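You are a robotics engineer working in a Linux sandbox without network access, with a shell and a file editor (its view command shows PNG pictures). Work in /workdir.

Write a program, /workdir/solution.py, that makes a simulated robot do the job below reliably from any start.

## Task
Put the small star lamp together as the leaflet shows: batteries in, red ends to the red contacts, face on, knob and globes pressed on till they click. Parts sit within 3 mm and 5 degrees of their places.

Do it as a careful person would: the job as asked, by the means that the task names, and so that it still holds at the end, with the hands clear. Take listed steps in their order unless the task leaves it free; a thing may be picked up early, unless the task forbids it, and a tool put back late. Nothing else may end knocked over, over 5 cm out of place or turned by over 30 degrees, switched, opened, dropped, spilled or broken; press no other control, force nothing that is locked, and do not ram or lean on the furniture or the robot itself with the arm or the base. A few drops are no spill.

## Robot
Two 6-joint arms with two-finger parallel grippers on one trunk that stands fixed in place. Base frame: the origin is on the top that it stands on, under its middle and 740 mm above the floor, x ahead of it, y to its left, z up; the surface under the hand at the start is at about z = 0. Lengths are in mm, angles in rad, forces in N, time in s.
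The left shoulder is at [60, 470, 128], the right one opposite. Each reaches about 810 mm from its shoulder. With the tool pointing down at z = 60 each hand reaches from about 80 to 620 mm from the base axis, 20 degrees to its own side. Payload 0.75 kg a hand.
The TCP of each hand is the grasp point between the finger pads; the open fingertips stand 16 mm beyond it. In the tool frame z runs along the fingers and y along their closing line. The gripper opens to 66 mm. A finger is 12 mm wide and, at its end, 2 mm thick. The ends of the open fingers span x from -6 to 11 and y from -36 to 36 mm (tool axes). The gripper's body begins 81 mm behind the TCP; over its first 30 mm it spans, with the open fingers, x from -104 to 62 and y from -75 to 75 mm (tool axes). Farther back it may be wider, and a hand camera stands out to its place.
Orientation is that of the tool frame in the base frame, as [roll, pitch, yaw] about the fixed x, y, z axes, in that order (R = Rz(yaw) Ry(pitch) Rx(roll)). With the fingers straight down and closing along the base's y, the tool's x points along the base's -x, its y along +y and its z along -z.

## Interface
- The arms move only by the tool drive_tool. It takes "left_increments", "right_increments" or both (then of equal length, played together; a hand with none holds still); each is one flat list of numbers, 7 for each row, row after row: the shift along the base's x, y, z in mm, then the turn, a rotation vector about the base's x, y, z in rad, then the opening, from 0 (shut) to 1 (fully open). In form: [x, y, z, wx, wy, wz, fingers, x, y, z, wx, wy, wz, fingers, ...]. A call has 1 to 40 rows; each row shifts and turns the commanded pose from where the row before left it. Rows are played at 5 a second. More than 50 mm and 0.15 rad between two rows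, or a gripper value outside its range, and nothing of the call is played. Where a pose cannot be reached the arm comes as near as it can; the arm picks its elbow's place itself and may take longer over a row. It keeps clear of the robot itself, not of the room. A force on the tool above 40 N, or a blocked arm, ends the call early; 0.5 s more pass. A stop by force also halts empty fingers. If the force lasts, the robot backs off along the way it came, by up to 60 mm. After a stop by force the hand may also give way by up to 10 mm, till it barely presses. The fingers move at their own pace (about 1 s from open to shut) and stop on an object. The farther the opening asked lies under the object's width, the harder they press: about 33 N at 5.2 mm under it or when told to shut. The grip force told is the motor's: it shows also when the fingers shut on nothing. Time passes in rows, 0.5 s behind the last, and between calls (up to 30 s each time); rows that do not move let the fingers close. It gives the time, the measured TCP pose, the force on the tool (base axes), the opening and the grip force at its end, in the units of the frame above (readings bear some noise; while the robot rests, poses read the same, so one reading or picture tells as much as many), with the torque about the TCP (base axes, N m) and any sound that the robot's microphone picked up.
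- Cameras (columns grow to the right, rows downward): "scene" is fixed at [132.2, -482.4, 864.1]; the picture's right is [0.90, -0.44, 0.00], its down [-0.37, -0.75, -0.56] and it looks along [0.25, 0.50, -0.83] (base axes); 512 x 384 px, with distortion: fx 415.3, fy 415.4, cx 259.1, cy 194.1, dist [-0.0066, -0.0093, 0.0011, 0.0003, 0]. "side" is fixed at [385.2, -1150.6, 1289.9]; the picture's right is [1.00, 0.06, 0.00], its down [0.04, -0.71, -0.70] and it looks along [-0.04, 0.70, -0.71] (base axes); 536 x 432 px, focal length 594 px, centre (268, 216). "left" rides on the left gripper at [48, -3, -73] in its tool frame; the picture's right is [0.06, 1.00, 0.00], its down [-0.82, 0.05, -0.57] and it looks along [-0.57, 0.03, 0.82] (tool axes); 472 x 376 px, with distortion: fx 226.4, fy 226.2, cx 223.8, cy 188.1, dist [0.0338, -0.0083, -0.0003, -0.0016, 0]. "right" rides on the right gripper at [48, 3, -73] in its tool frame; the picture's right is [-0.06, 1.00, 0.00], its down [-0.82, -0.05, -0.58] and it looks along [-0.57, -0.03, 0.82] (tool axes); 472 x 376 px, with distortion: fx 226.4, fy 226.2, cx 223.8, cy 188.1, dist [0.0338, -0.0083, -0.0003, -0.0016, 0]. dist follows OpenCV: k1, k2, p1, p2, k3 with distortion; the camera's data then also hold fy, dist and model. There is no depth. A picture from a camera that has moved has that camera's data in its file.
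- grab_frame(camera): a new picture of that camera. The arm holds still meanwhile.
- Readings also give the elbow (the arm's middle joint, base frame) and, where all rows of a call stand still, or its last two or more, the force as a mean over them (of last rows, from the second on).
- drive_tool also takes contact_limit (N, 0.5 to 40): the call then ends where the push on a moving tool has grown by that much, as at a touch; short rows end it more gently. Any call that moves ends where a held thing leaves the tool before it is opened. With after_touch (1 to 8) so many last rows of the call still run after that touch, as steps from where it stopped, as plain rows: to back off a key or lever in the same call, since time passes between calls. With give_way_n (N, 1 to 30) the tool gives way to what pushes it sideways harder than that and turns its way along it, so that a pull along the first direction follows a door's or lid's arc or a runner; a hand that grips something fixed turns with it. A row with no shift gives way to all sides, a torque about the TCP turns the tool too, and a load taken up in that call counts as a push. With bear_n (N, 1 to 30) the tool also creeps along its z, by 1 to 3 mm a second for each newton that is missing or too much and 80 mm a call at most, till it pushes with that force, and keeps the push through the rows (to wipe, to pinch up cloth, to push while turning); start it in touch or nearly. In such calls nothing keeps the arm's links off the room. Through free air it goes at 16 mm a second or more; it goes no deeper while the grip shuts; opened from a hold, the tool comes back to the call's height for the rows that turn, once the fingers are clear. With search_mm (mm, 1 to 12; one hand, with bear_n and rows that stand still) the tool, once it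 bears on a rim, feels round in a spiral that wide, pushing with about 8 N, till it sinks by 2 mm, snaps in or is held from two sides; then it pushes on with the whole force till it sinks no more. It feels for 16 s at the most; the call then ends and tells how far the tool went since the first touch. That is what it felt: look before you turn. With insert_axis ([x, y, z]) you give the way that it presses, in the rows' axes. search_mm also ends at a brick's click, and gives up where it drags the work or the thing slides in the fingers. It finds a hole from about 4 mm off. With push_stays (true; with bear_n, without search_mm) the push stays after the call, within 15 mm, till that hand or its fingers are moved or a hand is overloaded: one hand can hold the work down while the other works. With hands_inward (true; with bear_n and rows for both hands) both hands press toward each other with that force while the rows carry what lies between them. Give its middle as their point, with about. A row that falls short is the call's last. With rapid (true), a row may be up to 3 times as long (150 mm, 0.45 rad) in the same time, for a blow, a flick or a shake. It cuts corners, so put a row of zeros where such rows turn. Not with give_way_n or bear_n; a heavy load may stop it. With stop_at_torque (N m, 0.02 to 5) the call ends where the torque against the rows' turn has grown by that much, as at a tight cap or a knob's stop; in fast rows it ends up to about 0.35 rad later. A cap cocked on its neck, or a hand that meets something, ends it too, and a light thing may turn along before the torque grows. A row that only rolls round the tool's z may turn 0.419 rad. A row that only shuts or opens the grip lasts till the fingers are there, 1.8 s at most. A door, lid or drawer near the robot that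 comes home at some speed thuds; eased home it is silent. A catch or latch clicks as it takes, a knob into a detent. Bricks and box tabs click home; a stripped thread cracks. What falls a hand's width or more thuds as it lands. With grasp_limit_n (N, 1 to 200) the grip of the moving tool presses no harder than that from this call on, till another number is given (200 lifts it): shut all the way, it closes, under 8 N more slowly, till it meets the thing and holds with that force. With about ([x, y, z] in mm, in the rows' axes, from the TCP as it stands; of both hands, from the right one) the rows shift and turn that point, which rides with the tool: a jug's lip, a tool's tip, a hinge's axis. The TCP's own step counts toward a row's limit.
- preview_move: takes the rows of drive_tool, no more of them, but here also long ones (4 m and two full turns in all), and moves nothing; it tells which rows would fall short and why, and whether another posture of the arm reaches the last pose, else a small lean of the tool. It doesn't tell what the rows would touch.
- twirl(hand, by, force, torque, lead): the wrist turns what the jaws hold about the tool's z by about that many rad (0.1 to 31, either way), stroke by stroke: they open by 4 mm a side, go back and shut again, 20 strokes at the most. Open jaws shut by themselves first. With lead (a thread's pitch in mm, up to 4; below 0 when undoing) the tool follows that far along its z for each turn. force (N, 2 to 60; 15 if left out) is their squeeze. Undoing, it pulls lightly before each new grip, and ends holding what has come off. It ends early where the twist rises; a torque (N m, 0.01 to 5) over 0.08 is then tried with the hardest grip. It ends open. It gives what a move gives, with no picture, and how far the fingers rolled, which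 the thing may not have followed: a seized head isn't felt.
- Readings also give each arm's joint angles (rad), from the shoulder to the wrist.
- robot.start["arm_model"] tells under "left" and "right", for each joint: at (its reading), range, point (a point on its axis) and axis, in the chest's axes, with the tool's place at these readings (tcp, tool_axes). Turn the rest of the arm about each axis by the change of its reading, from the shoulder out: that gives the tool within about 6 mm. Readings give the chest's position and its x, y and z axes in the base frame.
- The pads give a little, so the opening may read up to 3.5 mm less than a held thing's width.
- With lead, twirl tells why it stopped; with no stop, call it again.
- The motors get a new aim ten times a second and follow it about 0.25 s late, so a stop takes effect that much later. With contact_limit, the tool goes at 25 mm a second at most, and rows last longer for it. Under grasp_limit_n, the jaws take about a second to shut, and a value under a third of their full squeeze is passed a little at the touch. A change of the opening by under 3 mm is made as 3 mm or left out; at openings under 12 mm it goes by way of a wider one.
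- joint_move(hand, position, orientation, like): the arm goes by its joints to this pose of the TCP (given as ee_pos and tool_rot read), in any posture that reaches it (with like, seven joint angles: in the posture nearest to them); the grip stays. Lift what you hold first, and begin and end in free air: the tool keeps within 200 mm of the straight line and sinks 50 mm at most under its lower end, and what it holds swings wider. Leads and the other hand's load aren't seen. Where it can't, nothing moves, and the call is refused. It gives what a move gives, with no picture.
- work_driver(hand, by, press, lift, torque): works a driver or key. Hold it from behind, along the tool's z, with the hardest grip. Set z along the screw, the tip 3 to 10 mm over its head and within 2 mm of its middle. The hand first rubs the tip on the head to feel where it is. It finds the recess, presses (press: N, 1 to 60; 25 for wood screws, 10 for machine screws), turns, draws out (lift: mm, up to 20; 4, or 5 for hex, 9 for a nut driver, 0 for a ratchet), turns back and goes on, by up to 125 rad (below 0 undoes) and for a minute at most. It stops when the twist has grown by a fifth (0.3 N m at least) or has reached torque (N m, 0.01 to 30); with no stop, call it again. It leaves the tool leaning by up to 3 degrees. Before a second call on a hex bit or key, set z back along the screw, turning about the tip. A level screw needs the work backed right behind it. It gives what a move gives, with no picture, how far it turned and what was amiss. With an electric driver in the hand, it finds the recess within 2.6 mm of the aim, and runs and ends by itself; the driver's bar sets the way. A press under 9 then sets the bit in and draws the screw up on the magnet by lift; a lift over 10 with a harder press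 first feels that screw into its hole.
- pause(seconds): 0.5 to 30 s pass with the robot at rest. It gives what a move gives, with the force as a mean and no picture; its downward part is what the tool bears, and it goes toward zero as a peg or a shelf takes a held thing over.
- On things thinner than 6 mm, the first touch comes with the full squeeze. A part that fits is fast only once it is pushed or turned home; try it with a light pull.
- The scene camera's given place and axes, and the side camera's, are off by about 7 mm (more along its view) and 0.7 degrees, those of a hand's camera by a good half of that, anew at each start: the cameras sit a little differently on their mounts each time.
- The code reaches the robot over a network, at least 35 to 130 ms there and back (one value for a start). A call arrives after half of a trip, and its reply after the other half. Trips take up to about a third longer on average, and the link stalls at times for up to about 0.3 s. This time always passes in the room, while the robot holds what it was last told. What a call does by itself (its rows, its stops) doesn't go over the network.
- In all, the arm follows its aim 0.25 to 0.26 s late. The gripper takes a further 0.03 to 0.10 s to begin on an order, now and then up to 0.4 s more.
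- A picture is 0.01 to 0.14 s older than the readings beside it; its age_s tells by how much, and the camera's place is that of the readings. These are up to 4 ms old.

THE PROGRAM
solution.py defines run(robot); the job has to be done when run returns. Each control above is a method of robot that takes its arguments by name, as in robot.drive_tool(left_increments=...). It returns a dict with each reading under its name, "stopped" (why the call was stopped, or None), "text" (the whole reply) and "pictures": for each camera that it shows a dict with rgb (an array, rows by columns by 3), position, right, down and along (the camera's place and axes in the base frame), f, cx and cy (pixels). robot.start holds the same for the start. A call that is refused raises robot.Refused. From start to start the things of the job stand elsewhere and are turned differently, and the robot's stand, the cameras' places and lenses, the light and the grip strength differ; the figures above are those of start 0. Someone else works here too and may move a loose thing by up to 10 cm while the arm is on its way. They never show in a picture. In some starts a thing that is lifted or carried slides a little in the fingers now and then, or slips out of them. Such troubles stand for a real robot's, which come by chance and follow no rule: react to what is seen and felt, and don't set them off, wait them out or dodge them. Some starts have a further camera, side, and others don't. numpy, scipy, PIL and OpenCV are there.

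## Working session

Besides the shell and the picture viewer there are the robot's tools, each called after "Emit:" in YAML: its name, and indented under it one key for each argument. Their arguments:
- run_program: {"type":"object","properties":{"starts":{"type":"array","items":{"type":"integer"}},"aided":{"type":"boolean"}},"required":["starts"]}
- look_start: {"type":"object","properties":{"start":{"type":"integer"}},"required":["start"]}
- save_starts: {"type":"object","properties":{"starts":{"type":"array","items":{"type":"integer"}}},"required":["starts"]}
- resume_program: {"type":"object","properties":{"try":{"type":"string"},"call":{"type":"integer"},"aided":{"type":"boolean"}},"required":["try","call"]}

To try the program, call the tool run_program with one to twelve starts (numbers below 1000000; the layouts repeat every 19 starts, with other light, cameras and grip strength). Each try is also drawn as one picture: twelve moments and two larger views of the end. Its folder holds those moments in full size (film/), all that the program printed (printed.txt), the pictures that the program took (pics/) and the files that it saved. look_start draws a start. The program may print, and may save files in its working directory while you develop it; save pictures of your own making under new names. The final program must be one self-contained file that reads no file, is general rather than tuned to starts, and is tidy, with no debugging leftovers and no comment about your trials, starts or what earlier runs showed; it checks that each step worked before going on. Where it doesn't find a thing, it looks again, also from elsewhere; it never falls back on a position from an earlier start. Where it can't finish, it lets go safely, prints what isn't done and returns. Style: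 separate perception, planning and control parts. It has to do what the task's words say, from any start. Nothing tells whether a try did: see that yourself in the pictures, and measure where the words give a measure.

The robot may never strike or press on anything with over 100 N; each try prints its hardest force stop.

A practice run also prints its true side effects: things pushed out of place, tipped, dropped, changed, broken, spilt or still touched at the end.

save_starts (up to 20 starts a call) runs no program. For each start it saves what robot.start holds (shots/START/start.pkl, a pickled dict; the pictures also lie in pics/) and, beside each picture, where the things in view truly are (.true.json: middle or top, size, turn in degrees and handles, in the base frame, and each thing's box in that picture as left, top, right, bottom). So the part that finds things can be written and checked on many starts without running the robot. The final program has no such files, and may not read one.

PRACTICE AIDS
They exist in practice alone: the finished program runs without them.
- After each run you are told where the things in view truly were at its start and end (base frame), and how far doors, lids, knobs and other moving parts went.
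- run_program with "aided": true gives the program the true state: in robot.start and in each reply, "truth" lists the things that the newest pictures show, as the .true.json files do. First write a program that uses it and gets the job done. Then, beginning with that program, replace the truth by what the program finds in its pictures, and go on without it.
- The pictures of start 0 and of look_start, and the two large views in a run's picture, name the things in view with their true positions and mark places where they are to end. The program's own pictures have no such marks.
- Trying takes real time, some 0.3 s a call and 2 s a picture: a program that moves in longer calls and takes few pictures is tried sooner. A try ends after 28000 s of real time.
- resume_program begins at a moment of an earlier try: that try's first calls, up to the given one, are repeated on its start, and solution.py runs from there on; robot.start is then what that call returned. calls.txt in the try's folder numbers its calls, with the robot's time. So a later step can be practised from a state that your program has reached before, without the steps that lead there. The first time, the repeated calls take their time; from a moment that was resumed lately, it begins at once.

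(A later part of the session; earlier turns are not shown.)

```bash
cd /workdir && wc -l src/*.py && cat src/a_base.py src/b_shapes.py
```

```text
  190 src/a_base.py
  212 src/b_shapes.py
  163 src/c_vision.py
  102 src/d_calibration.py
  334 src/e_find.py
  165 src/f_scene.py
  326 src/g_plan.py
  164 src/i_arm.py
  382 src/j_job.py
 2038 total
"""Puts the small star lamp together: batteries, face, knob and globes.

Units are mm and rad, in the robot's base frame, unless a name says otherwise.
"""
import copy
import itertools
from dataclasses import dataclass, replace

import cv2
import numpy as np
from scipy import ndimage
from scipy.optimize import least_squares
from scipy.spatial.transform import Rotation

cv2.setNumThreads(1)

# ======================================================================
# Geometry helpers
# ======================================================================

DEG = np.pi / 180
X, Y, Z = np.eye(3)
DOWN = np.diag([-1.0, 1.0, -1.0])       # fingers down, closing along y


def unit(v):
    v = np.asarray(v, float)
    return v / np.maximum(np.linalg.norm(v, axis=-1, keepdims=True), 1e-12)


def wrap(angle, period=2 * np.pi):
    return (angle + period / 2) % period - period / 2


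def ramp(value, low, high):
    """0 at low, 1 at high, and flat beyond them."""
    return np.clip((value - low) / (high - low), 0, 1)


def turn(rotvec):
    return Rotation.from_rotvec(np.array(rotvec, float)).as_matrix()


def rotvec(matrix):
    return Rotation.from_matrix(matrix).as_rotvec()


def righting(direction, target):
    """The smallest rotation that takes a direction to a target."""
    axis = np.cross(direction, target)
    return turn(unit(axis) * np.arctan2(np.linalg.norm(axis), np.dot(direction, target)))


def spin(axis, angle):
    """Rotation matrices about base axis 0, 1 or 2, for any array of angles."""
    angle = np.asarray(angle, float)
    i, j = (axis + 1) % 3, (axis + 2) % 3
    out = np.zeros(angle.shape + (3, 3))
    out[..., axis, axis] = 1
    out[..., i, i] = out[..., j, j] = np.cos(angle)
    out[..., j, i] = np.sin(angle)
    out[..., i, j] = -np.sin(angle)
    return out


def heading(angle):
    angle = np.asarray(angle, float)
    return np.stack([np.cos(angle), np.sin(angle), np.zeros_like(angle)], -1)


def bearing(v):
    return np.arctan2(v[..., 1], v[..., 0])


def tool_axes(yaw, pitch=0.0, roll=0.0):
    """Fingers down, the camera looking toward yaw; pitch > 0 tips the fingers that way."""
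    return spin(2, yaw) @ spin(0, roll) @ spin(1, -np.asarray(pitch)) @ DOWN


@dataclass
class Pose:
    p: np.ndarray
    R: np.ndarray

    def __call__(self, points):
        return np.asarray(points, float) @ self.R.T + self.p

    def __matmul__(self, other):
        return Pose(self(other.p), self.R @ other.R)

    def inv(self):
        return Pose(-self.R.T @ self.p, self.R.T)

    def shifted(self, by):
        return Pose(self.p + by, self.R)

    def backed(self, distance):
        """Drawn back along its own z, as a hand is along its fingers."""
        return self.shifted(-distance * self.R[:, 2])

    def nudged(self, step):
        """Shifted by step[:3] and turned in place by the rotation vector step[3:]."""
        return Pose(self.p + step[:3], turn(step[3:]) @ self.R)

    def step_to(self, other):
        return np.r_[other.p - self.p, rotvec(other.R @ self.R.T)]

    @property
    def yaw(self):
        return float(bearing(self.R[:, 0]))


def level_pose(x, y, yaw, z=0.0):
    return Pose(np.array([x, y, z], float), spin(2, yaw))


def ground_grid(low, high, cell, z=0.0):
    x, y = np.meshgrid(np.arange(low[0], high[0], cell), np.arange(low[1], high[1], cell), indexing="ij")
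    return np.stack([x, y, np.full(x.shape, float(z))], -1)


def apart(a, b):
    """The level distance between points."""
    return np.linalg.norm(np.subtract(a, b)[..., :2], axis=-1)


class Kinematics:
    """Closed-form model of one arm: waist, shoulder, elbow and a ball wrist."""

    def __init__(self, model, chest):
        point = np.array(model["point"], float)
        upper, fore = point[3] - point[1], point[5] - point[3]
        self.shoulder = point[1] + chest
        self.upper, self.fore = np.linalg.norm(upper), np.linalg.norm(fore)
        self.hand = np.linalg.norm(model["tcp"] - point[5])
        self.crook = model["at"][3] - np.arccos(unit(upper) @ unit(fore))
        self.range = np.delete(np.array(model["range"], float), 2, axis=0)

    def links(self, q):
        """Elbow, wrist, TCP and tool axes for joint angles of shape (..., 6)."""
        q = np.asarray(q, float)
        waist = spin(2, q[..., 0])
        elbow = self.shoulder + self.upper * (waist @ spin(1, q[..., 1] + self.crook))[..., 2]
        forearm = waist @ spin(1, q[..., 1] + q[..., 2])
        wrist = elbow + self.fore * forearm[..., 2]
        axes = forearm @ spin(2, q[..., 3]) @ spin(1, q[..., 4]) @ spin(2, q[..., 5])
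        return elbow, wrist, wrist + self.hand * axes[..., 2], axes

    def forward(self, q):
        return Pose(*self.links(q)[2:])

    def inverse(self, p, axes):
        """Joint angles for tool poses; out of reach, the elbow comes out straight."""
        w = p - self.hand * axes[..., 2] - self.shoulder
        out = np.hypot(w[..., 0], w[..., 1])
        bend = np.arccos(np.clip((out ** 2 + w[..., 2] ** 2 - self.upper ** 2 - self.fore ** 2)
                                 / (2 * self.upper * self.fore), -1, 1))
        waist = bearing(w)
        lift = np.arctan2(out, w[..., 2]) - self.crook - np.arctan2(
            self.fore * np.sin(bend), self.upper + self.fore * np.cos(bend))
        m = np.swapaxes(spin(2, waist) @ spin(1, lift + bend + self.crook), -1, -2) @ axes
        return np.stack([waist, lift, bend + self.crook, np.arctan2(m[..., 1, 2], m[..., 0, 2]),
                         np.arccos(np.clip(m[..., 2, 2], -1, 1)),
                         np.arctan2(m[..., 2, 1], -m[..., 2, 0])], -1)

    def jacobian(self, q):
        here = self.forward(q)
        return np.stack([here.step_to(self.forward(q + 1e-5 * e)) / 1e-5 for e in np.eye(6)], 1)

    def levers(self, q):
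        """How hard the arm's weight pulls on each joint, in arbitrary units near 1."""
        q = np.asarray(q, float)
        elbow, wrist, tcp, axes = self.links(q)
        out = heading(q[..., 0])
        hand = (tcp - wrist) / 2
        reach = lambda a, b: np.sum((a - b) * out, -1)
        forearm = spin(2, q[..., 0]) @ spin(1, q[..., 1] + q[..., 2])
        pitch_axis = (forearm @ spin(2, q[..., 3]))[..., 1]
        about = lambda axis: np.sum(np.cross(hand, -Z) * axis, -1) / 100
        at_elbow = (1.25 * reach(wrist, elbow) + 0.9 * reach(hand, 0)) / 400
        at_shoulder = at_elbow + 2.0 * reach(elbow, self.shoulder) / 400
        zero = np.zeros_like(at_elbow)
        return np.stack([zero, at_shoulder, at_elbow, about(forearm[..., 2]), about(pitch_axis), zero], -1)

    def strain(self, q):
        """A cost that rises near joint ends, a straight elbow and a straight wrist; infinite past them."""
        low = np.maximum(self.range[:, 0] + 0.12, [-9, -9, self.crook + 0.3, -1.6, 0.25, -9])
        high = np.minimum(self.range[:, 1] - 0.12, [9, 9, 9, 1.6, 9, 9])
        slack = np.minimum(q - low, high - q)
        return np.where(slack.min(-1) < 0, np.inf, 8 * np.sum(ramp(slack, 0.25, 0) ** 2, -1))


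# ======================================================================
# Perception: the shapes of the things, each in its own frame
# ======================================================================

POSTS = np.vstack([np.zeros(3), 76 * heading(np.arange(5) * 72 * DEG)])
POST_RADIUS, POST_TOP = 4.75, 58.4
CASE_STAR, CASE_TOP, CASE_WALL = (127.7, 61.75), 30.0, 3.45
HOLDERS = np.array([[-21.0, 0, 17], [21.0, 0, 17]])      # a seated battery's middle; it lies along y
SPINDLE, SPINDLE_TOP = np.array([-43.0, 0, 0]), 45.5
FACE_STAR, FACE_TOP = (132.0, 64.6), 8.3
COLLAR_RADIUS, COLLAR_BORE, COLLAR_TOP = 11.2, 5.55, 20.2
RING_RADIUS, RING_BORE = 11.7, 4.0
BATTERY_RADIUS, BATTERY_HALF, BATTERY_BAND = 7.0, 25.0, 12.0    # along x; red from the band to +x
KNOB_RADIUS, KNOB_HALF = 9.0, 7.0
BALL_RADIUS, CAP_RADIUS, CAP_END = 13.9, 9.0, 20.2      # origin in the ball, the cap toward -z
KNOB_SEAT, GLOBE_SEAT = 45.3, 71.2                      # heights of their origins on the lamp
GLOBE_TILT = 77 * DEG                                   # of a globe that lies on the table

# One open finger in the tool frame: the tip's two corners and the roots of its two long edges.
FINGER = np.array([[8.74, 33.14, 16.88], [-1.19, 32.71, 15.85], [-25.1, 39.4, -50], [19.0, 56.3, -35]])
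FULL_OPENING = 66.0


def joined(*edges):
    """Edges are pairs of points and tangents."""
    return tuple(np.concatenate(part) for part in zip(*edges))


def kept(edges, keep):
    return edges[0][keep], edges[1][keep]


def segments(starts, ends, count):
    along = np.linspace(0.06, 0.94, count)[:, None]
    starts, ends = np.atleast_2d(starts), np.atleast_2d(ends)
    return (starts[:, None] + (ends - starts)[:, None] * along).reshape(-1, 3), \
        np.repeat(unit(ends - starts), count, 0)


def circles(centres, radius, count):
    angles = np.arange(count) * 2 * np.pi / count
    centres = np.atleast_2d(centres)
    return (centres[:, None] + radius * heading(angles)).reshape(-1, 3), \
        np.tile(heading(angles + np.pi / 2), (len(centres), 1))


def facing(eye, edges):
    """How squarely the upright face under a counter-clockwise edge looks at the eye."""
    return np.sum(np.cross(edges[1], Z) * unit(eye - edges[0]), -1)


def flanks(eye, feet, radius, low, high, count):
    """The two outline edges of upright cylinders."""
    feet = np.atleast_2d(feet)
    sight = eye - feet
    swing = np.arccos(np.minimum(radius / np.hypot(sight[:, 0], sight[:, 1]), 1))
    feet = np.vstack([(feet + radius * heading(bearing(sight) + side * swing))[swing > 1.15]
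                      for side in (-1, 1)])
    return segments(feet + low * Z, feet + high * Z, count)


def star_corners(star):
    return heading(np.arange(10) * 36 * DEG) * np.tile(star, 5)[:, None]


def star_distance(points, star):
    """Distance beyond the nearest side of a five-pointed star; negative inside."""
    tip, notch = star_corners(star)[:2]
    folded = heading(np.abs(wrap(bearing(points), 72 * DEG))) * np.hypot(points[..., :1], points[..., 1:2])
    return (folded - tip) @ unit(np.cross(notch - tip, Z))


def star_edges(star, z, count, inset=0.0):
    corners = star_corners(star) * (1 + inset / star_distance(np.zeros(3), star)) + z * Z
    return segments(corners, np.roll(corners, -1, 0), count)


def sight_lines(eye, points, length=110):
    return points[:, None] + unit(eye - points)[:, None] * np.arange(1.5, length, 2)[:, None]


def behind_rods(eye, points, feet, radius, top):
    """Which points an upright cylinder hides from the eye, other than their own."""
    lines = sight_lines(eye, points)
    inside = np.linalg.norm(lines[..., None, :2] - feet[:, :2], axis=-1) < radius + 1
    own = np.linalg.norm(points[:, None, :2] - feet[:, :2], axis=-1) < radius + 1.2
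    return (inside & (lines[..., 2:] < top) & ~own[:, None]).any((1, 2))


def post_edges(eye, feet, low):
    dots = circles(feet + POST_TOP * Z, 3.1, 6)
    return joined(flanks(eye, feet, POST_RADIUS, low, 54, int((54 - low) / 7) + 1),
                  kept(dots, unit(eye - dots[0])[:, 2] > 0.6))


def case_shape(eye):
    """The edges of the open case that show from the eye."""
    rim, foot = star_edges(CASE_STAR, CASE_TOP, 12), star_edges(CASE_STAR, 0, 12)
    edges = joined(kept(rim, facing(eye, rim) < 0), kept(foot, facing(eye, foot) > 0.08),
                   star_edges(CASE_STAR, CASE_TOP, 8, CASE_WALL), post_edges(eye, POSTS, 10), holder_shape(eye))
    lines = sight_lines(eye, edges[0])
    in_wall = (np.abs(star_distance(lines, CASE_STAR) + CASE_WALL / 2) < 1.5) & (lines[..., 2] < CASE_TOP)
    return kept(edges, ~in_wall.any(1) & ~behind_rods(eye, edges[0], POSTS, POST_RADIUS, POST_TOP))


def face_shape(eye):
    """The edges of the face plate's upper side; its frame is that of the plate lying on the table."""
    flat = joined(star_edges(FACE_STAR, FACE_TOP, 12), circles(SPINDLE + FACE_TOP * Z, RING_RADIUS, 12),
                  circles(SPINDLE + FACE_TOP * Z, RING_BORE, 6))
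    return joined(kept(flat, ~behind_rods(eye, flat[0], POSTS, COLLAR_RADIUS, COLLAR_TOP)),
                  circles(POSTS + COLLAR_TOP * Z, COLLAR_RADIUS, 12), circles(POSTS + COLLAR_TOP * Z, COLLAR_BORE, 8))


def lamp_shape(eye):
    """The edges of the case with its face on."""
    points, tangents = face_shape(eye - CASE_TOP * Z)
    return joined((points + CASE_TOP * Z, tangents), post_edges(eye, POSTS, CASE_TOP + COLLAR_TOP + 1))


def ring_shape(eye):
    """The white ring, which tells one point of the face from the other four."""
    return joined(circles(SPINDLE + FACE_TOP * Z, RING_RADIUS, 24), circles(SPINDLE + FACE_TOP * Z, RING_BORE, 8))


def holder_shape(eye):
    """The battery holders' sides, which tell one point of the case from the other four."""
    sides = np.array([[x + 10.25 * s, -13 * s, 10] for x in HOLDERS[:, 0] for s in (-1, 1)])
    edges = segments(sides, sides * [1, -1, 1], 5)
    return kept(edges, facing(eye, edges) < 0.03)


def hidden_by(shape, spheres):
    """The shape without what lies behind these spheres, given as rows of centre and radius."""
    def rest(eye):
        edges = shape(eye)
        sight, inward = unit(eye - edges[0])[:, None], spheres[:, :3] - edges[0][:, None]
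        behind = (np.linalg.norm(np.cross(inward, sight), axis=-1) < spheres[:, 3] + 1) & (
            np.sum(inward * sight, -1) > -spheres[:, 3])
        return kept(edges, ~behind.any(1))
    return rest


def drum_edges(eye, radius, low, high, count=16):
    """The outline and the near end's rim of a cylinder about the z axis."""
    parts = [flanks(eye, np.zeros(3), radius, low, high, max(2, int((high - low) / 4)))]
    for z, outward in ((low, -1), (high, 1)):
        rim = circles(z * Z, radius, count)
        parts.append(kept(rim, (facing(eye, rim) > 0) | ((eye[2] - z) * outward > 0)))
    return joined(*parts)


def knob_shape(eye):
    return drum_edges(eye, KNOB_RADIUS, -KNOB_HALF, KNOB_HALF, 20)


def battery_shape(eye):
    lay = spin(1, np.pi / 2)
    band = circles(BATTERY_BAND * Z, BATTERY_RADIUS, 16)
    edges = joined(drum_edges(eye @ lay, BATTERY_RADIUS, -BATTERY_HALF, BATTERY_HALF),
                   kept(band, facing(eye @ lay, band) > 0.2))
    return edges[0] @ lay.T, edges[1] @ lay.T


def ball_shape(eye, count=28):
    sight, ratio = unit(eye), BALL_RADIUS / np.linalg.norm(eye)
    across = unit(np.cross(sight, [0.6, 0.48, 0.64]))
    frame = np.array([across, np.cross(sight, across), sight])
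    points, tangents = circles(BALL_RADIUS * ratio * Z, BALL_RADIUS * np.sqrt(1 - ratio ** 2), count)
    return points @ frame, tangents @ frame


def globe_shape(eye):
    neck = -np.sqrt(BALL_RADIUS ** 2 - CAP_RADIUS ** 2)
    ball, cap = ball_shape(eye), drum_edges(eye, CAP_RADIUS, -CAP_END, neck - 0.5, 20)
    to_cap = unit(cap[0] - eye)
    nearest = eye + to_cap * np.minimum(-to_cap @ eye, np.linalg.norm(cap[0] - eye, axis=1))[:, None]
    lines = ball[0][:, None] + unit(eye - ball[0])[:, None] * np.arange(0, 25, 2)[:, None]
    in_cap = (np.hypot(lines[..., 0], lines[..., 1]) < CAP_RADIUS) & (np.abs(lines[..., 2] + 15) < 5.5)
    return joined(kept(ball, ~in_cap.any(1)), kept(cap, np.linalg.norm(nearest, axis=1) > BALL_RADIUS + 0.1))


def finger_corners(opening):
    one = FINGER - (FULL_OPENING - opening) / 2 * Y
    return one, one * [1, -1, 1]


def finger_shape(eye):
    return joined(*[segments(corners[a], corners[b], count) for corners in finger_corners(FULL_OPENING)
                    for a, b, count in ((0, 1, 5), (1, 2, 14), (0, 3, 12))])


@dataclass(frozen=True)
class Kind:
    shape: object
    balls: np.ndarray       # rows of centre and radius that fill its bulk
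    rest: float             # its origin's height when it stands on something
    axis: np.ndarray        # it looks the same when turned about this, if it is round
    entry: float            # how far over its seat it first touches it


def balls(centres, radius):
    return np.array([[*centre, radius] for centre in np.atleast_2d(centres)])


KINDS = {
    "battery": Kind(battery_shape, balls(np.outer((-20, -10, 0, 10, 20), X), 7.5), BATTERY_RADIUS, X, 6.5),
    "face": Kind(face_shape, balls(POSTS + 10 * Z, 12.5), 0.0, Z, POST_TOP - CASE_TOP),
    "knob": Kind(knob_shape, balls(0 * Z, 10.5), KNOB_HALF, Z, 7.2),
    "globe": Kind(globe_shape, np.vstack([balls(0 * Z, 14), balls(-14 * Z, 10)]), CAP_END, Z, 7.4),
}
```

```bash
cd /workdir && cat src/c_vision.py src/d_calibration.py
```

```text
# ======================================================================
# Perception: pictures, and laying a shape over them
# ======================================================================

def sample(image, pixels):
    """The image's values at an array of pixels of any shape."""
    flat = np.asarray(pixels, np.float32).reshape(-1, 2)
    padded = np.zeros((len(flat) // 1024 + 1, 1024, 2), np.float32)
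    padded.reshape(-1, 2)[:len(flat)] = flat
    values = cv2.remap(image, padded, None, cv2.INTER_LINEAR).reshape((-1,) + image.shape[2:])
    return values[:len(flat)].reshape(np.shape(pixels)[:-1] + image.shape[2:])


class Picture:
    """A picture with its lens, its camera's pose and a mask of what isn't blocked."""

    def __init__(self, data, pose, joints=None):
        self.data, self.pose, self.joints = data, pose, joints
        self.rgb = np.asarray(data["rgb"], np.uint8)
        self.light = cv2.GaussianBlur((self.rgb / np.float32(255)) ** 2.4, (0, 0), 0.6)
        self.focal = np.array([data["f"], data.get("fy", data["f"])])
        self.centre = np.array([data["cx"], data["cy"]]) - 0.5
        self.dist = np.array(data.get("dist", np.zeros(5)))
        self.free = np.pad(np.full(np.subtract(self.rgb.shape[:2], 6), 255, np.uint8), 3)
        self.glare = cv2.erode(np.uint8(self.light.min(-1) > 0.8), np.ones((3, 3)))
        self.paint = None       # see Palette

    def hues(self):
        """Red and blue against green, and the brightness, all as logarithms."""
        logs = np.log(cv2.GaussianBlur(np.float32(self.rgb), (0, 0), 0.7) + 8)
        return np.dstack([logs[..., 0] - logs[..., 1], logs[..., 2] - logs[..., 1], logs.mean(-1)])

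    def paint_at(self, pixels):
        return sample(self.paint, pixels) / np.float32(127) - 1

    def moved(self, pose):
        """The same picture, as if its camera were elsewhere."""
        other = copy.copy(self)
        other.pose = pose
        return other

    def project(self, points):
        local = (points - self.pose.p) @ self.pose.R
        depth = np.maximum(local[..., 2], 1)
        x, y = local[..., 0] / depth, local[..., 1] / depth
        k1, k2, p1, p2, k3 = self.dist
        r2 = np.minimum(x * x + y * y, 3)
        gain = 1 + r2 * (k1 + r2 * (k2 + r2 * k3))
        bent = np.stack([x * gain + 2 * p1 * x * y + p2 * (r2 + 2 * x * x),
                         y * gain + 2 * p2 * x * y + p1 * (r2 + 2 * y * y)], -1)
        return np.where(local[..., 2:] > 1, np.clip(bent * self.focal + self.centre, -5e3, 5e3), -5e3)

    def open_at(self, pixels):
        return sample(self.free, pixels) > 252

    def sees(self, points):
        return self.open_at(self.project(points))

    def block(self, pixels, margin):
        hull = cv2.convexHull(np.round(pixels).astype(np.int32))
        cv2.fillConvexPoly(self.free, hull, 0)
        cv2.polylines(self.free, [hull], True, 0, 2 * margin)

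    def block_fingers(self, tool, opening, margin):
        for corners in finger_corners(opening):
            near, far, far_root, near_root = self.project(tool(corners))
            self.block([near, far, far + 4 * (far_root - far), near + 6 * (near_root - near)], margin)


@dataclass
class Fit:
    pose: Pose
    weight: np.ndarray      # information on a nudge in the thing's own frame, in 1 / pixel^2
    share: float            # of the edge points in view, those found in their places
    strength: float         # the same, with each point counted by how distinct its edge is
    count: int


def moved_by(pose, step):
    """The pose after a small step in its own frame."""
    return pose @ Pose(step[:3], turn(step[3:]))


def edge_profiles(pictures, shape, pose, offsets):
    """Edge strength across each edge point in view, and the pixels it moves by a step of the pose."""
    strengths, motions = [np.zeros((0, len(offsets)))], [np.zeros((0, 6))]
    for picture in pictures:
        edges = shape(pose.inv()(picture.pose.p))
        pixels = picture.project(pose(edges[0]))
        shown = picture.open_at(pixels)
        if offsets[-1] < 3:
            shown &= sample(picture.glare, pixels) == 0
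        (points, tangents), pixels = kept(edges, shown), pixels[shown]
        along = unit(picture.project(pose(points + 0.1 * tangents)) - pixels)
        across = along[:, ::-1] * [1, -1]
        spots = pixels[:, None] + across[:, None] * offsets[:, None]
        before, after = (sum(sample(picture.light, spots + (side * across + k * along)[:, None])
                             for k in (-0.8, 0, 0.8)) / 3 for side in (-0.5, 0.5))
        level = ndimage.uniform_filter1d((before + after).mean(-1) / 2, int(5 / (offsets[1] - offsets[0])), axis=1)
        if offsets[-1] < 3:
            level = level.mean(1, keepdims=True)
        strengths.append(np.linalg.norm(after - before, axis=-1) / (3 * level + 0.04) * picture.open_at(spots))
        slope = np.stack([np.sum((picture.project(pose(points + 0.01 * e)) - pixels) * across, 1) / 0.01
                          for e in np.eye(3)], 1)
        motions.append(np.hstack([slope, np.cross(points, slope)]))
    return np.vstack(strengths), np.vstack(motions)


def search_shape(pictures, shape, pose, spread, reaches, seed=0):
    """Coarse stage: a random search for the pose whose edges gather the most strength."""
    rng, prior = np.random.default_rng(seed), np.diag(1 / np.square(spread))
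    gone = np.zeros(6)
    for reach in reaches:
        offsets = np.arange(-reach - 4, reach + 4.1, 0.5)
        strength, motion = edge_profiles(pictures, shape, pose, offsets)
        if len(motion) < 8:
            break
        strength = strength / (strength + 0.08)
        strength -= 0.7 * ndimage.uniform_filter1d(strength, 15, axis=1)
        mean = np.zeros(6)
        scatter = np.linalg.inv(prior + motion.T @ motion / len(motion) / (reach / 3) ** 2)
        for _ in range(7):
            width = max(0.5, np.sqrt(np.sum(motion @ scatter * motion) / len(motion)) / 3.5)
            smooth = ndimage.gaussian_filter1d(strength, 2 * width, axis=1)
            steps = mean + rng.standard_normal((500, 6)) @ np.linalg.cholesky(scatter).T
            cells = np.clip(np.round(2 * (steps @ motion.T - offsets[0])).astype(int), 0, len(offsets) - 1)
            score = smooth[np.arange(len(motion)), cells].sum(1) - 0.1 * np.square((steps + gone) / spread).sum(1)
            best = steps[np.argsort(-score)[:40]]
            mean, scatter = best.mean(0), 0.75 * np.cov(best.T) + 0.25 * scatter
        pose, gone = moved_by(pose, mean), gone + mean
    return pose, gone


def align(pictures, shape, pose, spread, reaches=(), seed=0):
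    """Fits a shape to the pictures.

    spread is how far the pose may be off along and about its own axes; reaches are the pixel
    ranges of the coarse passes that are needed to get within a pixel or two.
    """
    spread = np.asarray(spread, float)
    pose, gone = search_shape(pictures, shape, pose, spread, reaches, seed)
    prior = np.diag(1 / np.square(spread))
    for reach in (2.0, 1.5, 1.2):
        offsets = np.arange(-reach - 0.5, reach + 0.6, 0.25)
        strength, motion = edge_profiles(pictures, shape, pose, offsets)
        if len(motion) < 8:
            return Fit(pose, np.zeros((6, 6)), 0.0, 0.0, 0)
        left, middle, right = strength[:, :-2], strength[:, 1:-1], strength[:, 2:]
        peaks = (middle >= left) & (middle > right) & (middle > 0.03)
        at = np.arange(len(motion)), np.argmax(peaks * middle * np.exp(-(offsets[1:-1] / reach) ** 2), 1)
        bend = np.minimum(left[at] - 2 * middle[at] + right[at], -1e-9)
        found = np.where(peaks[at], offsets[1:-1][at[1]] + 0.125 * (left[at] - right[at]) / bend, 0)
        step = np.zeros(6)
        for _ in range(5):
            miss = motion @ step - found
            trust = peaks[at] / (1 + (miss / 0.5) ** 2)
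            weight = motion.T @ (motion * trust[:, None])
            step = np.linalg.solve(weight + prior, motion.T @ (trust * found) - prior @ gone)
        pose, gone = moved_by(pose, step), gone + step
    met = peaks[at] & (np.abs(miss) < 0.7)
    return Fit(pose, weight, met.mean(), np.mean(met * middle[at] / (middle[at] + 0.08)), len(miss))


# ======================================================================
# Perception: where a hand and its camera truly are
# ======================================================================

class Calibration:
    """Learns, from views of the case and of the fingers, how an arm's readings are off.

    The terms: six joint zeros, the camera's seat (six), the give of shoulder and elbow under
    the arm's weight, and the shift (three) and tilt (two) of the arm's foot.
    """

    SPREAD = np.r_[[0.025, 0.012, 0.012, 0.05, 0.035, 0.04], [4.5] * 3, [0.007] * 3,
                   [0.008, 0.004], [3.0] * 3, [0.005] * 2]

    def __init__(self, kinematics, seat):
        self.kin, self.given_seat = kinematics, seat
        self.terms = np.zeros(len(self.SPREAD))
        self.sightings = []         # joint readings, the case's pose in the camera's frame, weight
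        self.fingers = None         # the tool's pose in the camera's frame, weight

    def seat(self, terms=None):
        """The camera's pose in the tool frame."""
        return self.given_seat.nudged((self.terms if terms is None else terms)[6:12])

    def _errors(self, q, terms):
        return terms[:6] + np.r_[0, terms[12:14], 0, 0, 0] * self.kin.levers(q)

    def _foot(self, terms):
        tilt = turn([*terms[17:19], 0])
        return Pose(self.kin.shoulder - tilt @ self.kin.shoulder + terms[14:17], tilt)

    def tool(self, q, terms=None):
        """The tool's true pose at these joint readings."""
        terms = self.terms if terms is None else terms
        return self._foot(terms) @ self.kin.forward(q + self._errors(q, terms))

    def tools(self, q):
        """The same as places and axes, for many rows of readings."""
        foot, (p, axes) = self._foot(self.terms), self.kin.links(q + self._errors(q, self.terms))[2:]
        return foot(p), foot.R @ axes

    def readings(self, p, axes):
        """The joint readings at which the tool truly has these poses."""
        back = self._foot(self.terms).inv()
        true = self.kin.inverse(back(p), back.R @ axes)
        return true - self._errors(true - self.terms[:6], self.terms)

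    @staticmethod
    def _whitener(fit, floor):
        scatter = np.linalg.inv(fit.weight + 1e-6 * np.eye(6)) * 0.4 ** 2 + np.diag(np.square(floor))
        return np.linalg.cholesky(np.linalg.inv(scatter)).T

    def add_case(self, picture, fit):
        self.sightings.append((picture.joints, picture.pose.inv() @ fit.pose,
                               self._whitener(fit, [0.15] * 3 + [0.001] * 3)))

    def add_fingers(self, pictures):
        """Finds the open fingers in the median of pictures with unlike backgrounds."""
        picture = Picture(dict(pictures[0].data, rgb=np.median([p.rgb for p in pictures], 0)), self.seat())
        fit = align([picture], finger_shape, level_pose(0, 0, 0), [2, 2, 2, 0.01, 0.01, 0.02], (8, 4))
        if fit.share < 0.6:
            fit = max((align([picture], finger_shape, level_pose(0, 0, 0), [4, 4, 4, 0.015, 0.015, 0.03],
                             (20, 10, 5), seed) for seed in range(5)), key=lambda other: other.share)
        self.fingers = picture.pose.inv() @ fit.pose, self._whitener(fit, [0.05] * 3 + [0.0005] * 3)

    def misses(self, terms, case):
        """A row of weighted misfits for each sighting, the fingers' last."""
        seat, origin, inverse = self.seat(terms), level_pose(0, 0, 0), case.inv()
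        rows = [white @ origin.step_to(inverse @ self.tool(q, terms) @ seat @ seen)
                for q, seen, white in self.sightings]
        if self.fingers:
            rows.append(self.fingers[1] @ origin.step_to(seat @ self.fingers[0]))
        return np.reshape(rows, (-1, 6))

    def misfit(self, case):
        """How badly the worst sighting agrees with the others; about 1 when all is well."""
        return np.sqrt(np.square(self.misses(self.terms, case)).mean(1)).max()


def sight_case(picture, case, wide):
    """Fits the case in a picture whose camera is known only roughly, or, if wide, hardly at all."""
    spread = np.array([15, 15, 12, 0.06, 0.06, 0.06]) * (1 if wide else 0.4)
    return max((align([picture], case_shape, case, spread, (24, 14, 8, 4)[not wide:], seed) for seed in range(3)),
               key=lambda fit: fit.share)


def solve_calibrations(calibrations, case):
    """Fits the arms' terms together with the case's level pose, and returns that pose."""
    def costs(x):
        misses = [c.misses(terms, level_pose(*x[:3])).ravel()
                  for c, terms in zip(calibrations, x[3:].reshape(len(calibrations), -1))]
        return np.r_[3 * np.arcsinh(np.concatenate(misses) / 3), (x - middle) / spread]

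    spread = np.r_[60, 60, 0.2, np.tile(Calibration.SPREAD, len(calibrations))]
    start = np.r_[case.p[:2], case.yaw, np.ravel([c.terms for c in calibrations])]
    middle = np.r_[start[:3], np.zeros(len(start) - 3)]
    x = least_squares(costs, start, x_scale=spread, max_nfev=20, ftol=1e-4).x
    for calibration, terms in zip(calibrations, x[3:].reshape(len(calibrations), -1)):
        calibration.terms = terms
    return level_pose(*x[:3])
```

```bash
cd /workdir && cat src/e_find.py
```

```text
# ======================================================================
# Perception: finding the things
# ======================================================================

RED, BLUE, BRASS, WHITE, GREY, WOOD = range(6)      # the layers of a picture's paint
LEAST_SCORE, SURE_SCORE = 0.1, 0.23                 # of a find that counts at all, and of a sure one
ROUGH_SPREAD = np.array([15, 15, 15, 0.08, 0.08, 0.08])
WORKSPACE = np.array([[-70.0, -620, 0], [700, 620, 0]])


class Palette:
    """Learns the table's hue at each brightness for one camera, and tells colours against it.

    A layer of paint is 1 where a pixel has that colour, -1 where it hasn't, and 0 where glare
    has washed all colour out.
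    """

    def __init__(self):
        self.samples = np.zeros((0, 3))

    @staticmethod
    def _on_table(picture, image):
        pixels = picture.project(ground_grid((30, -500), (600, 560), 8))
        return sample(image, pixels[picture.open_at(pixels)])

    def learn(self, picture):
        if len(self.samples) < 80000:
            self.samples = np.vstack([self.samples, self._on_table(picture, picture.hues())])

    def _table_hues(self, brightness):
        warmth, level = self.samples[:, 0] - self.samples[:, 1], self.samples[:, 2]
        wood = self.samples[(level > 5.2) | (warmth > 0.5 * np.percentile(warmth, 80))]
        bins = {level: wood[np.abs(wood[:, 2] - level) < 0.06, :2] for level in np.arange(3.9, 5.6, 0.06)}
        bins = {level: np.median(hues, 0) for level, hues in bins.items() if len(hues) > 20}
        return [np.interp(brightness, list(bins), hues) for hues in np.transpose(list(bins.values()))]

    def paint(self, picture):
        hues = picture.hues()
        level = hues[..., 2]
        redder, bluer = np.moveaxis(hues[..., :2], -1, 0) - self._table_hues(level)
        gain = np.interp(level, [5.05, 5.33, 5.49, 5.57], [1, 0.75, 0.4, 0.25])
        cooler = bluer - redder
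        wood = (cooler < 0.11) & (np.abs(redder - 0.01) < 0.11) & (bluer > -0.22)
        seen = self._on_table(picture, np.float32(np.dstack([level, wood])))
        seen = seen[seen[:, 1] > 0.9, 0]
        shade = min(np.percentile(seen, 30), 5.0) if len(seen) > 50 else 4.8
        layers = np.dstack([ramp((redder + 0.62 * bluer) / gain, 0.12, 0.3) * (redder > 0.03),
                            ramp(cooler / np.interp(level, [4.4, 4.9, 5.3, 5.5], [0.6, 0.4, 0.18, 0.1]), 1, 1.4),
                            ramp(-bluer / gain, 0.1, 0.28) * (bluer < -0.06),
                            ramp(level - shade, 0.05, 0.25) * (np.abs(redder) < 0.2) * (np.abs(bluer - 0.05) < 0.3),
                            ramp(cooler / gain, 0.1, 0.25) * (cooler / gain < 0.9),
                            wood])
        picture.paint = np.uint8(127.5 + 127 * (layers - (1 - layers) * ramp(level, 5.5, 5.3)[..., None]))


def view_worth(picture, points):
    """How good a picture is for these points: near, from above and unblocked."""
    sight = picture.pose.p - points
    distance = np.linalg.norm(sight, axis=-1)
    return picture.sees(points) * np.clip(sight[..., 2] / distance, 0, 1) ** 4 * (250 / distance) ** 2


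def best_views(pictures, point, radius, count=4):
    around = circles(point, radius, 6)[0]
    worths = [np.mean(view_worth(picture, around)) * picture.sees(around).mean() ** 2 for picture in pictures]
    return [pictures[k] for k in np.argsort(worths)[::-1][:count] if worths[k] > 0.02]


class Mosaic:
    """The pictures' paint and edge directions, laid on a level plane and averaged."""

    def __init__(self, pictures, low, high, z, cell=1.5):
        self.cell, self.points = cell, ground_grid(low, high, cell, z)
        size = self.points.shape[:2]
        total, paint, edges = np.full(size, 0.02), np.zeros((*size, 6), np.float32), np.zeros(size, np.complex64)
        for picture in pictures:
            rows, columns = np.nonzero(view_worth(picture, self.points[::8, ::8]) > 0.04)
            if len(rows) == 0:
                continue
            window = tuple(slice(max(8 * line.min() - 8, 0), 8 * line.max() + 8) for line in (rows, columns))
            pixels = picture.project(self.points[window])
            worth = cv2.erode(np.float32(view_worth(picture, self.points[window])), np.ones((3, 3)))
            hues = sample(picture.hues(), pixels)
            slope = (cv2.Sobel(hues, -1, 0, 1) + 1j * cv2.Sobel(hues, -1, 1, 0)) * np.float32([0.09, 0.09, 0.125])
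            doubled = np.sum(slope ** 2, -1)
            edges[window] += worth * doubled / (np.abs(doubled) + 0.03 ** 2)
            paint[window] += worth[..., None] * picture.paint_at(pixels)
            total[window] += worth
        self.paint, self.edges = np.moveaxis(paint / total[..., None], -1, 0), edges / total

    def patch(self, reach, yaw=0.0):
        """The cells round a point, in axes that are turned by yaw."""
        half = int(reach / self.cell + 1) * self.cell
        return ground_grid((-half, -half), (half + 0.1, half + 0.1), self.cell) @ spin(2, yaw)

    @staticmethod
    def mean(layer, mask):
        return cv2.filter2D(np.float32(layer), -1, np.float32(mask / np.abs(mask).sum()))

    def match(self, outline):
        """How well the edges round each cell follow an outline, given by its normals' doubled angles."""
        outline = np.complex64(outline / np.abs(outline).sum())
        return sum(cv2.filter2D(np.float32(part(self.edges)), -1, part(outline).copy()) for part in (np.real, np.imag))

    def ring(self, radius):
        patch = self.patch(radius + 5)
        return self.match(np.exp(2j * bearing(patch) - np.square((np.linalg.norm(patch, axis=-1) - radius) / 1.7)))

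    def peaks(self, scores, least, apart, most):
        """The places and layers of the highest values in a stack of scores."""
        scores, found = np.array(scores), []
        best = scores.max(0)
        while len(found) < most and best.max() > least:
            i, j = np.unravel_index(best.argmax(), best.shape)
            found.append((self.points[i, j], scores[:, i, j].argmax()))
            best[np.linalg.norm(self.points - self.points[i, j], axis=-1) < apart] = -np.inf
        return found


def colour_share(pictures, pose, skin, layer, ball=0.0):
    """How far the skin (points and normals) shows in this colour, from 0 to 1; a ball may hide it."""
    points, normals, values = pose(skin[0]), skin[1] @ pose.R.T, [np.zeros(0)]
    for picture in pictures:
        sight, inward = unit(picture.pose.p - points), pose.p - points
        hidden = (np.sum(inward * sight, 1) > 0) & (np.linalg.norm(np.cross(inward, sight), axis=1) < ball)
        shown = picture.sees(points) & (np.sum(sight * normals, 1) > 0.3) & ~hidden
        values.append(picture.paint_at(picture.project(points[shown]))[:, layer])
    values = np.concatenate(values)
    return np.maximum(values, 0).sum() / (np.abs(values).sum() + 0.05 * len(values) + 1)


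def drum_skin(radius, heights, axes=np.eye(3), lid=None):
    points = circles(np.outer(heights, Z), radius, 18)[0]
    normals = unit(points * [1, 1, 0])
    if lid is not None:
        top = np.vstack([circles(lid * Z, radius * share, 9)[0] for share in (0.3, 0.7)])
        points, normals = np.vstack([points, top]), np.vstack([normals, np.tile(Z, (len(top), 1))])
    return points @ axes.T, normals @ axes.T


BLUE_SKIN = drum_skin(BATTERY_RADIUS, np.arange(-22, 10, 5), spin(1, np.pi / 2))
RED_SKIN = drum_skin(BATTERY_RADIUS, (15, 18.5, 22), spin(1, np.pi / 2))
KNOB_SKIN = drum_skin(KNOB_RADIUS, (-4, 0, 4), lid=KNOB_HALF)
KNOB_HALO = circles(np.outer((-5, 5), Z), 17, 12)[0], np.tile(Z, (24, 1))
CAP_SKIN = drum_skin(CAP_RADIUS, (-13, -15.5, -18))
BALL_SKIN = (lambda ways: (BALL_RADIUS * ways, ways))(unit(drum_skin(1, (-0.3, 0.3, 1, 3))[0]))


def judge_battery(pictures, pose):
    return min(colour_share(pictures, pose, BLUE_SKIN, BLUE), colour_share(pictures, pose, RED_SKIN, RED))


def judge_knob(pictures, pose):
    return colour_share(pictures, pose, KNOB_SKIN, RED) * (1 - colour_share(pictures, pose, KNOB_HALO, RED))


def judge_globe(pictures, pose):
    brass = colour_share(pictures, pose, CAP_SKIN, BRASS, BALL_RADIUS + 1)
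    return colour_share(pictures, pose, BALL_SKIN, WHITE) * (0.3 + 0.7 * brass if pose.R[2, 2] < 0.9 else 0.7)


@dataclass(eq=False)
class Part:
    kind: str
    pose: Pose
    score: float = 1.0

    @property
    def lying(self):
        return self.kind == "globe" and self.pose.R[2, 2] < 0.8

    @property
    def floor(self):
        """The height of what it rests on."""
        return self.pose.p[2] - (BALL_RADIUS if self.lying else KINDS[self.kind].rest)


def lying_globe(point, cap_bearing):
    return Pose(np.array(point, float), spin(2, cap_bearing) @ spin(1, -GLOBE_TILT))


def own_spread(pose, shifts, turns):
    """A spread for align, from one along the base's axes and one about the thing's own."""
    return np.r_[np.sqrt(np.square(pose.R.T) @ np.square(shifts)), turns] + 1e-3


def measure(part, pictures, spread=(2.5, 2.5, 1.2), reaches=(6,)):
    """Fits a part that rests about there, and scores it by its edges and colours."""
    kind, pose = part.kind, part.pose
    turns = {"battery": [0, 0.03, 0.1], "face": [0.01, 0.01, 0.04]}.get(kind, [0.15, 0.02, 0] if part.lying else [0] * 3)
    pictures = best_views(pictures, pose.p, 22)
    fit = align(pictures, KINDS[kind].shape, pose, own_spread(pose, spread, turns), reaches)
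    judge = {"battery": judge_battery, "knob": judge_knob, "globe": judge_globe}.get(kind)
    likeness = judge(pictures, fit.pose) if judge else ramp(fit.share, 0.4, 0.6)
    found = Part(kind, fit.pose, fit.strength * likeness * ramp(fit.pose.p[2] - pose.p[2], -4, -1.5))
    if found.floor < 2.2:
        found.pose = found.pose.shifted(-found.floor * Z)
    return found


def battery_guesses(pictures, low, high, floor):
    mosaic = Mosaic(pictures, low, high, floor + BATTERY_RADIUS + 3)
    yaws, scores = np.arange(24) * 15 * DEG, []
    for yaw in yaws:
        x, y, _ = np.moveaxis(mosaic.patch(30, yaw), -1, 0)
        inside, beside = np.abs(y) < 6, np.abs(np.abs(y) - 13) < 3
        blue, red = (mosaic.mean(mosaic.paint[layer], along & inside)
                     - mosaic.mean(np.maximum(mosaic.paint[layer], 0), along & beside)
                     for layer, along in ((BLUE, (x > -24) & (x < 11)), (RED, (x > 13) & (x < 24))))
        scores.append(np.minimum(blue, red) + 0.2 * (blue + red))
    return [level_pose(*p[:2], yaws[k], floor + BATTERY_RADIUS) for p, k in mosaic.peaks(scores, 0.03, 6, 10)]


def knob_guesses(pictures, low, high, floor):
    mosaic = Mosaic(pictures, low, high, floor + KNOB_HALF + 3)
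    radius = np.linalg.norm(mosaic.patch(24), axis=-1)
    score = (mosaic.mean(mosaic.paint[RED], radius < 8)
             - 2 * mosaic.mean(np.maximum(mosaic.paint[RED], 0), np.abs(radius - 19) < 3))
    return [level_pose(*p[:2], 0, floor + KNOB_HALF) for p, _ in mosaic.peaks([score], 0.03, 4, 12)]


def globe_guesses(pictures, low, high, floor):
    mosaic = Mosaic(pictures, low, high, floor + BALL_RADIUS)
    ball = mosaic.ring(BALL_RADIUS + 0.4) + 0.3 * (mosaic.mean(
        mosaic.paint[WHITE], np.linalg.norm(mosaic.patch(12), axis=-1) < 11) - 1)
    yaws, caps = np.arange(24) * 15 * DEG, []
    for yaw in yaws:
        x, y, _ = np.abs(np.moveaxis(mosaic.patch(24, yaw) - 16 * X, -1, 0))
        outline = np.exp(2j * yaw) * (1.0 * ((np.abs(x - 5) < 1.2) & (y < 7)) - ((x < 4) & (np.abs(y - 9) < 1.2)))
        caps.append(mosaic.mean(mosaic.paint[BRASS], (x < 4) & (y < 8)) + 0.7 * mosaic.match(outline))
    return ([lying_globe(p, yaws[k]) for p, k in mosaic.peaks(ball + 0.4 * np.array(caps), 0.1, 6, 30)]
            + [level_pose(*p[:2], 0, floor + CAP_END) for p, _ in mosaic.peaks([ball], 0.15, 6, 16)])


def star_guesses(mosaic, star):
    yaws, scores = np.arange(-36, 36, 3) * DEG, []
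    for yaw in yaws:
        beyond = star_distance(mosaic.patch(150, yaw), star)
        slope = np.gradient(beyond)
        outline = np.exp(2j * np.arctan2(slope[1], slope[0]) - np.square(beyond / 4))
        bands = 1.0 * ((beyond < 0) & (beyond > -20)) - ((beyond > 4) & (beyond < 22))
        scores.append(mosaic.mean(mosaic.paint[GREY], bands) + mosaic.match(outline))
    return [level_pose(*p[:2], yaws[k]) for p, k in mosaic.peaks(scores, 0.3, 100, 3)]


def find_star(name, pictures, centre, radius, rough=False):
    """The fit of the open case, the loose face or the closed lamp, or None.

    With rough, the thing or the camera may be off by some degrees.
    """
    star, top, shape, mark, lift = {"case": (CASE_STAR, CASE_TOP - 5, case_shape, holder_shape, 0),
                                    "face": (FACE_STAR, FACE_TOP, face_shape, ring_shape, 0),
                                    "lamp": (FACE_STAR, FACE_TOP, lamp_shape, ring_shape, CASE_TOP)}[name]
    spread, reaches, seeds = (ROUGH_SPREAD, (14, 8, 4), 4) if rough else ([5, 5, 1, 0.003, 0.003, 0.05], (8, 4), 1)
    for guess in star_guesses(Mosaic(pictures, centre - radius - 150, centre + radius + 150, top + lift, 3), star):
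        views = best_views(pictures, guess.p, 100, 3)
        fit = max((align(views, shape, guess, spread, reaches, seed) for seed in range(seeds)), key=lambda f: f.share)
        if fit.share > 0.47 and fit.count > 120:
            pose = max((fit.pose @ level_pose(0, 0, k * 72 * DEG) for k in range(5)),
                       key=lambda p: align(views, mark, p.shifted(lift * Z), [0.3] * 3 + [1e-3] * 3).strength)
            return align(views, shape, pose, spread)
    return None


def find_parts(kind, pictures, centre, radius, floor=0.0):
    """The parts of a kind that rest at this height round a point, best first."""
    if kind == "face":
        fit = find_star(kind, pictures, centre, radius)
        return [Part(kind, fit.pose, fit.strength)] if fit else []
    guesses = {"battery": battery_guesses, "knob": knob_guesses, "globe": globe_guesses}[kind]
    low, high = np.maximum(centre - radius - 30, WORKSPACE[0]), np.minimum(centre + radius + 30, WORKSPACE[1])
    found = [measure(Part(kind, pose), pictures) for pose in guesses(pictures, low, high, floor)
             if apart(pose.p, centre) < radius]
    parts = []
    for part in sorted(found, key=lambda part: -part.score):
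        if part.score > LEAST_SCORE and not any(overlap(part, other) for other in parts):
            parts.append(part)
    return parts


def overlap(one, other):
    """Whether two finds take up the same room, so that only one of them can be true."""
    a, b = (part.pose(KINDS[part.kind].balls[:, :3]) for part in (one, other))
    reach = KINDS[one.kind].balls[:, 3:] + KINDS[other.kind].balls[:, 3]
    return bool((np.linalg.norm(a[:, None] - b, axis=-1) < 0.7 * reach).any())


def red_contact(pictures, case, holder):
    """The direction, in the case's frame, from a battery holder's middle to its red contact."""
    def redness(way):
        plate = case([holder + [x, 26.5 * way, z] for x in (-4, 0, 4) for z in (0, 3, 6)])
        return sum(picture.paint_at(picture.project(plate))[:, RED].mean() for picture in views)

    views = best_views(pictures, case.p, 40, 8)
    return max((-1, 1), key=redness) * Y


def track(part, picture):
    """What a close picture shows of this kind of part near its place: itself, or None, and the others."""
    found = [measure(part, [picture], (4, 4, 0.3), (14, 8, 5))]
    if part.kind != "face" or found[0].score < LEAST_SCORE:
        found += find_parts(part.kind, [picture], part.pose.p, 110, part.floor)
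    same = [other for other in found if overlap(other, part) and other.score > LEAST_SCORE]
    best = max(same, key=lambda other: other.score * (1.25 if other is found[0] else 1), default=None)
    return best, [other for other in found[1:] if other not in same]


def without_load(picture, kind, pose):
    """The picture with a held part masked out."""
    picture = picture.moved(picture.pose)
    picture.free = picture.free.copy()
    if kind == "face":
        corners = star_corners(FACE_STAR)
        pieces = [np.vstack([corners[[k - 1, k, k + 1]], -corners[k] / 4]) for k in range(0, 10, 2)]
        pieces = [np.vstack([piece, piece + FACE_TOP * Z]) for piece in pieces]
        pieces += [circles([post + 8 * Z, post + COLLAR_TOP * Z], COLLAR_RADIUS, 10)[0] for post in POSTS]
    else:
        pieces = [np.vstack([ball[:3] + ball[3] * unit(list(itertools.product((-1, 0, 1), repeat=3)))
                             for ball in KINDS[kind].balls])]
    for piece in pieces:
        picture.block(picture.project(pose(piece)), 5)
    return picture


def in_hand(picture, tool, kind, held, loose):
    """Fits a held part. Unless loose, it is taken to be at the height and attitude that it was taken at."""
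    turns = {"battery": [0, 0.08, 0.08], "face": [0.04, 0.04, 0.04]}.get(kind, [0.12, 0.12, 0])
    spread = own_spread(tool @ held, [2.5] * 3, turns) if loose else own_spread(
        tool @ held, [1.5, 1.5, 0.15], np.multiply(turns, kind in ("battery", "face")))
    fit = max((align([picture], KINDS[kind].shape, tool @ held, spread, reaches) for reaches in ((), (6,), (18, 10, 5))),
              key=lambda fit: fit.strength)
    return tool.inv() @ fit.pose, fit.share
```

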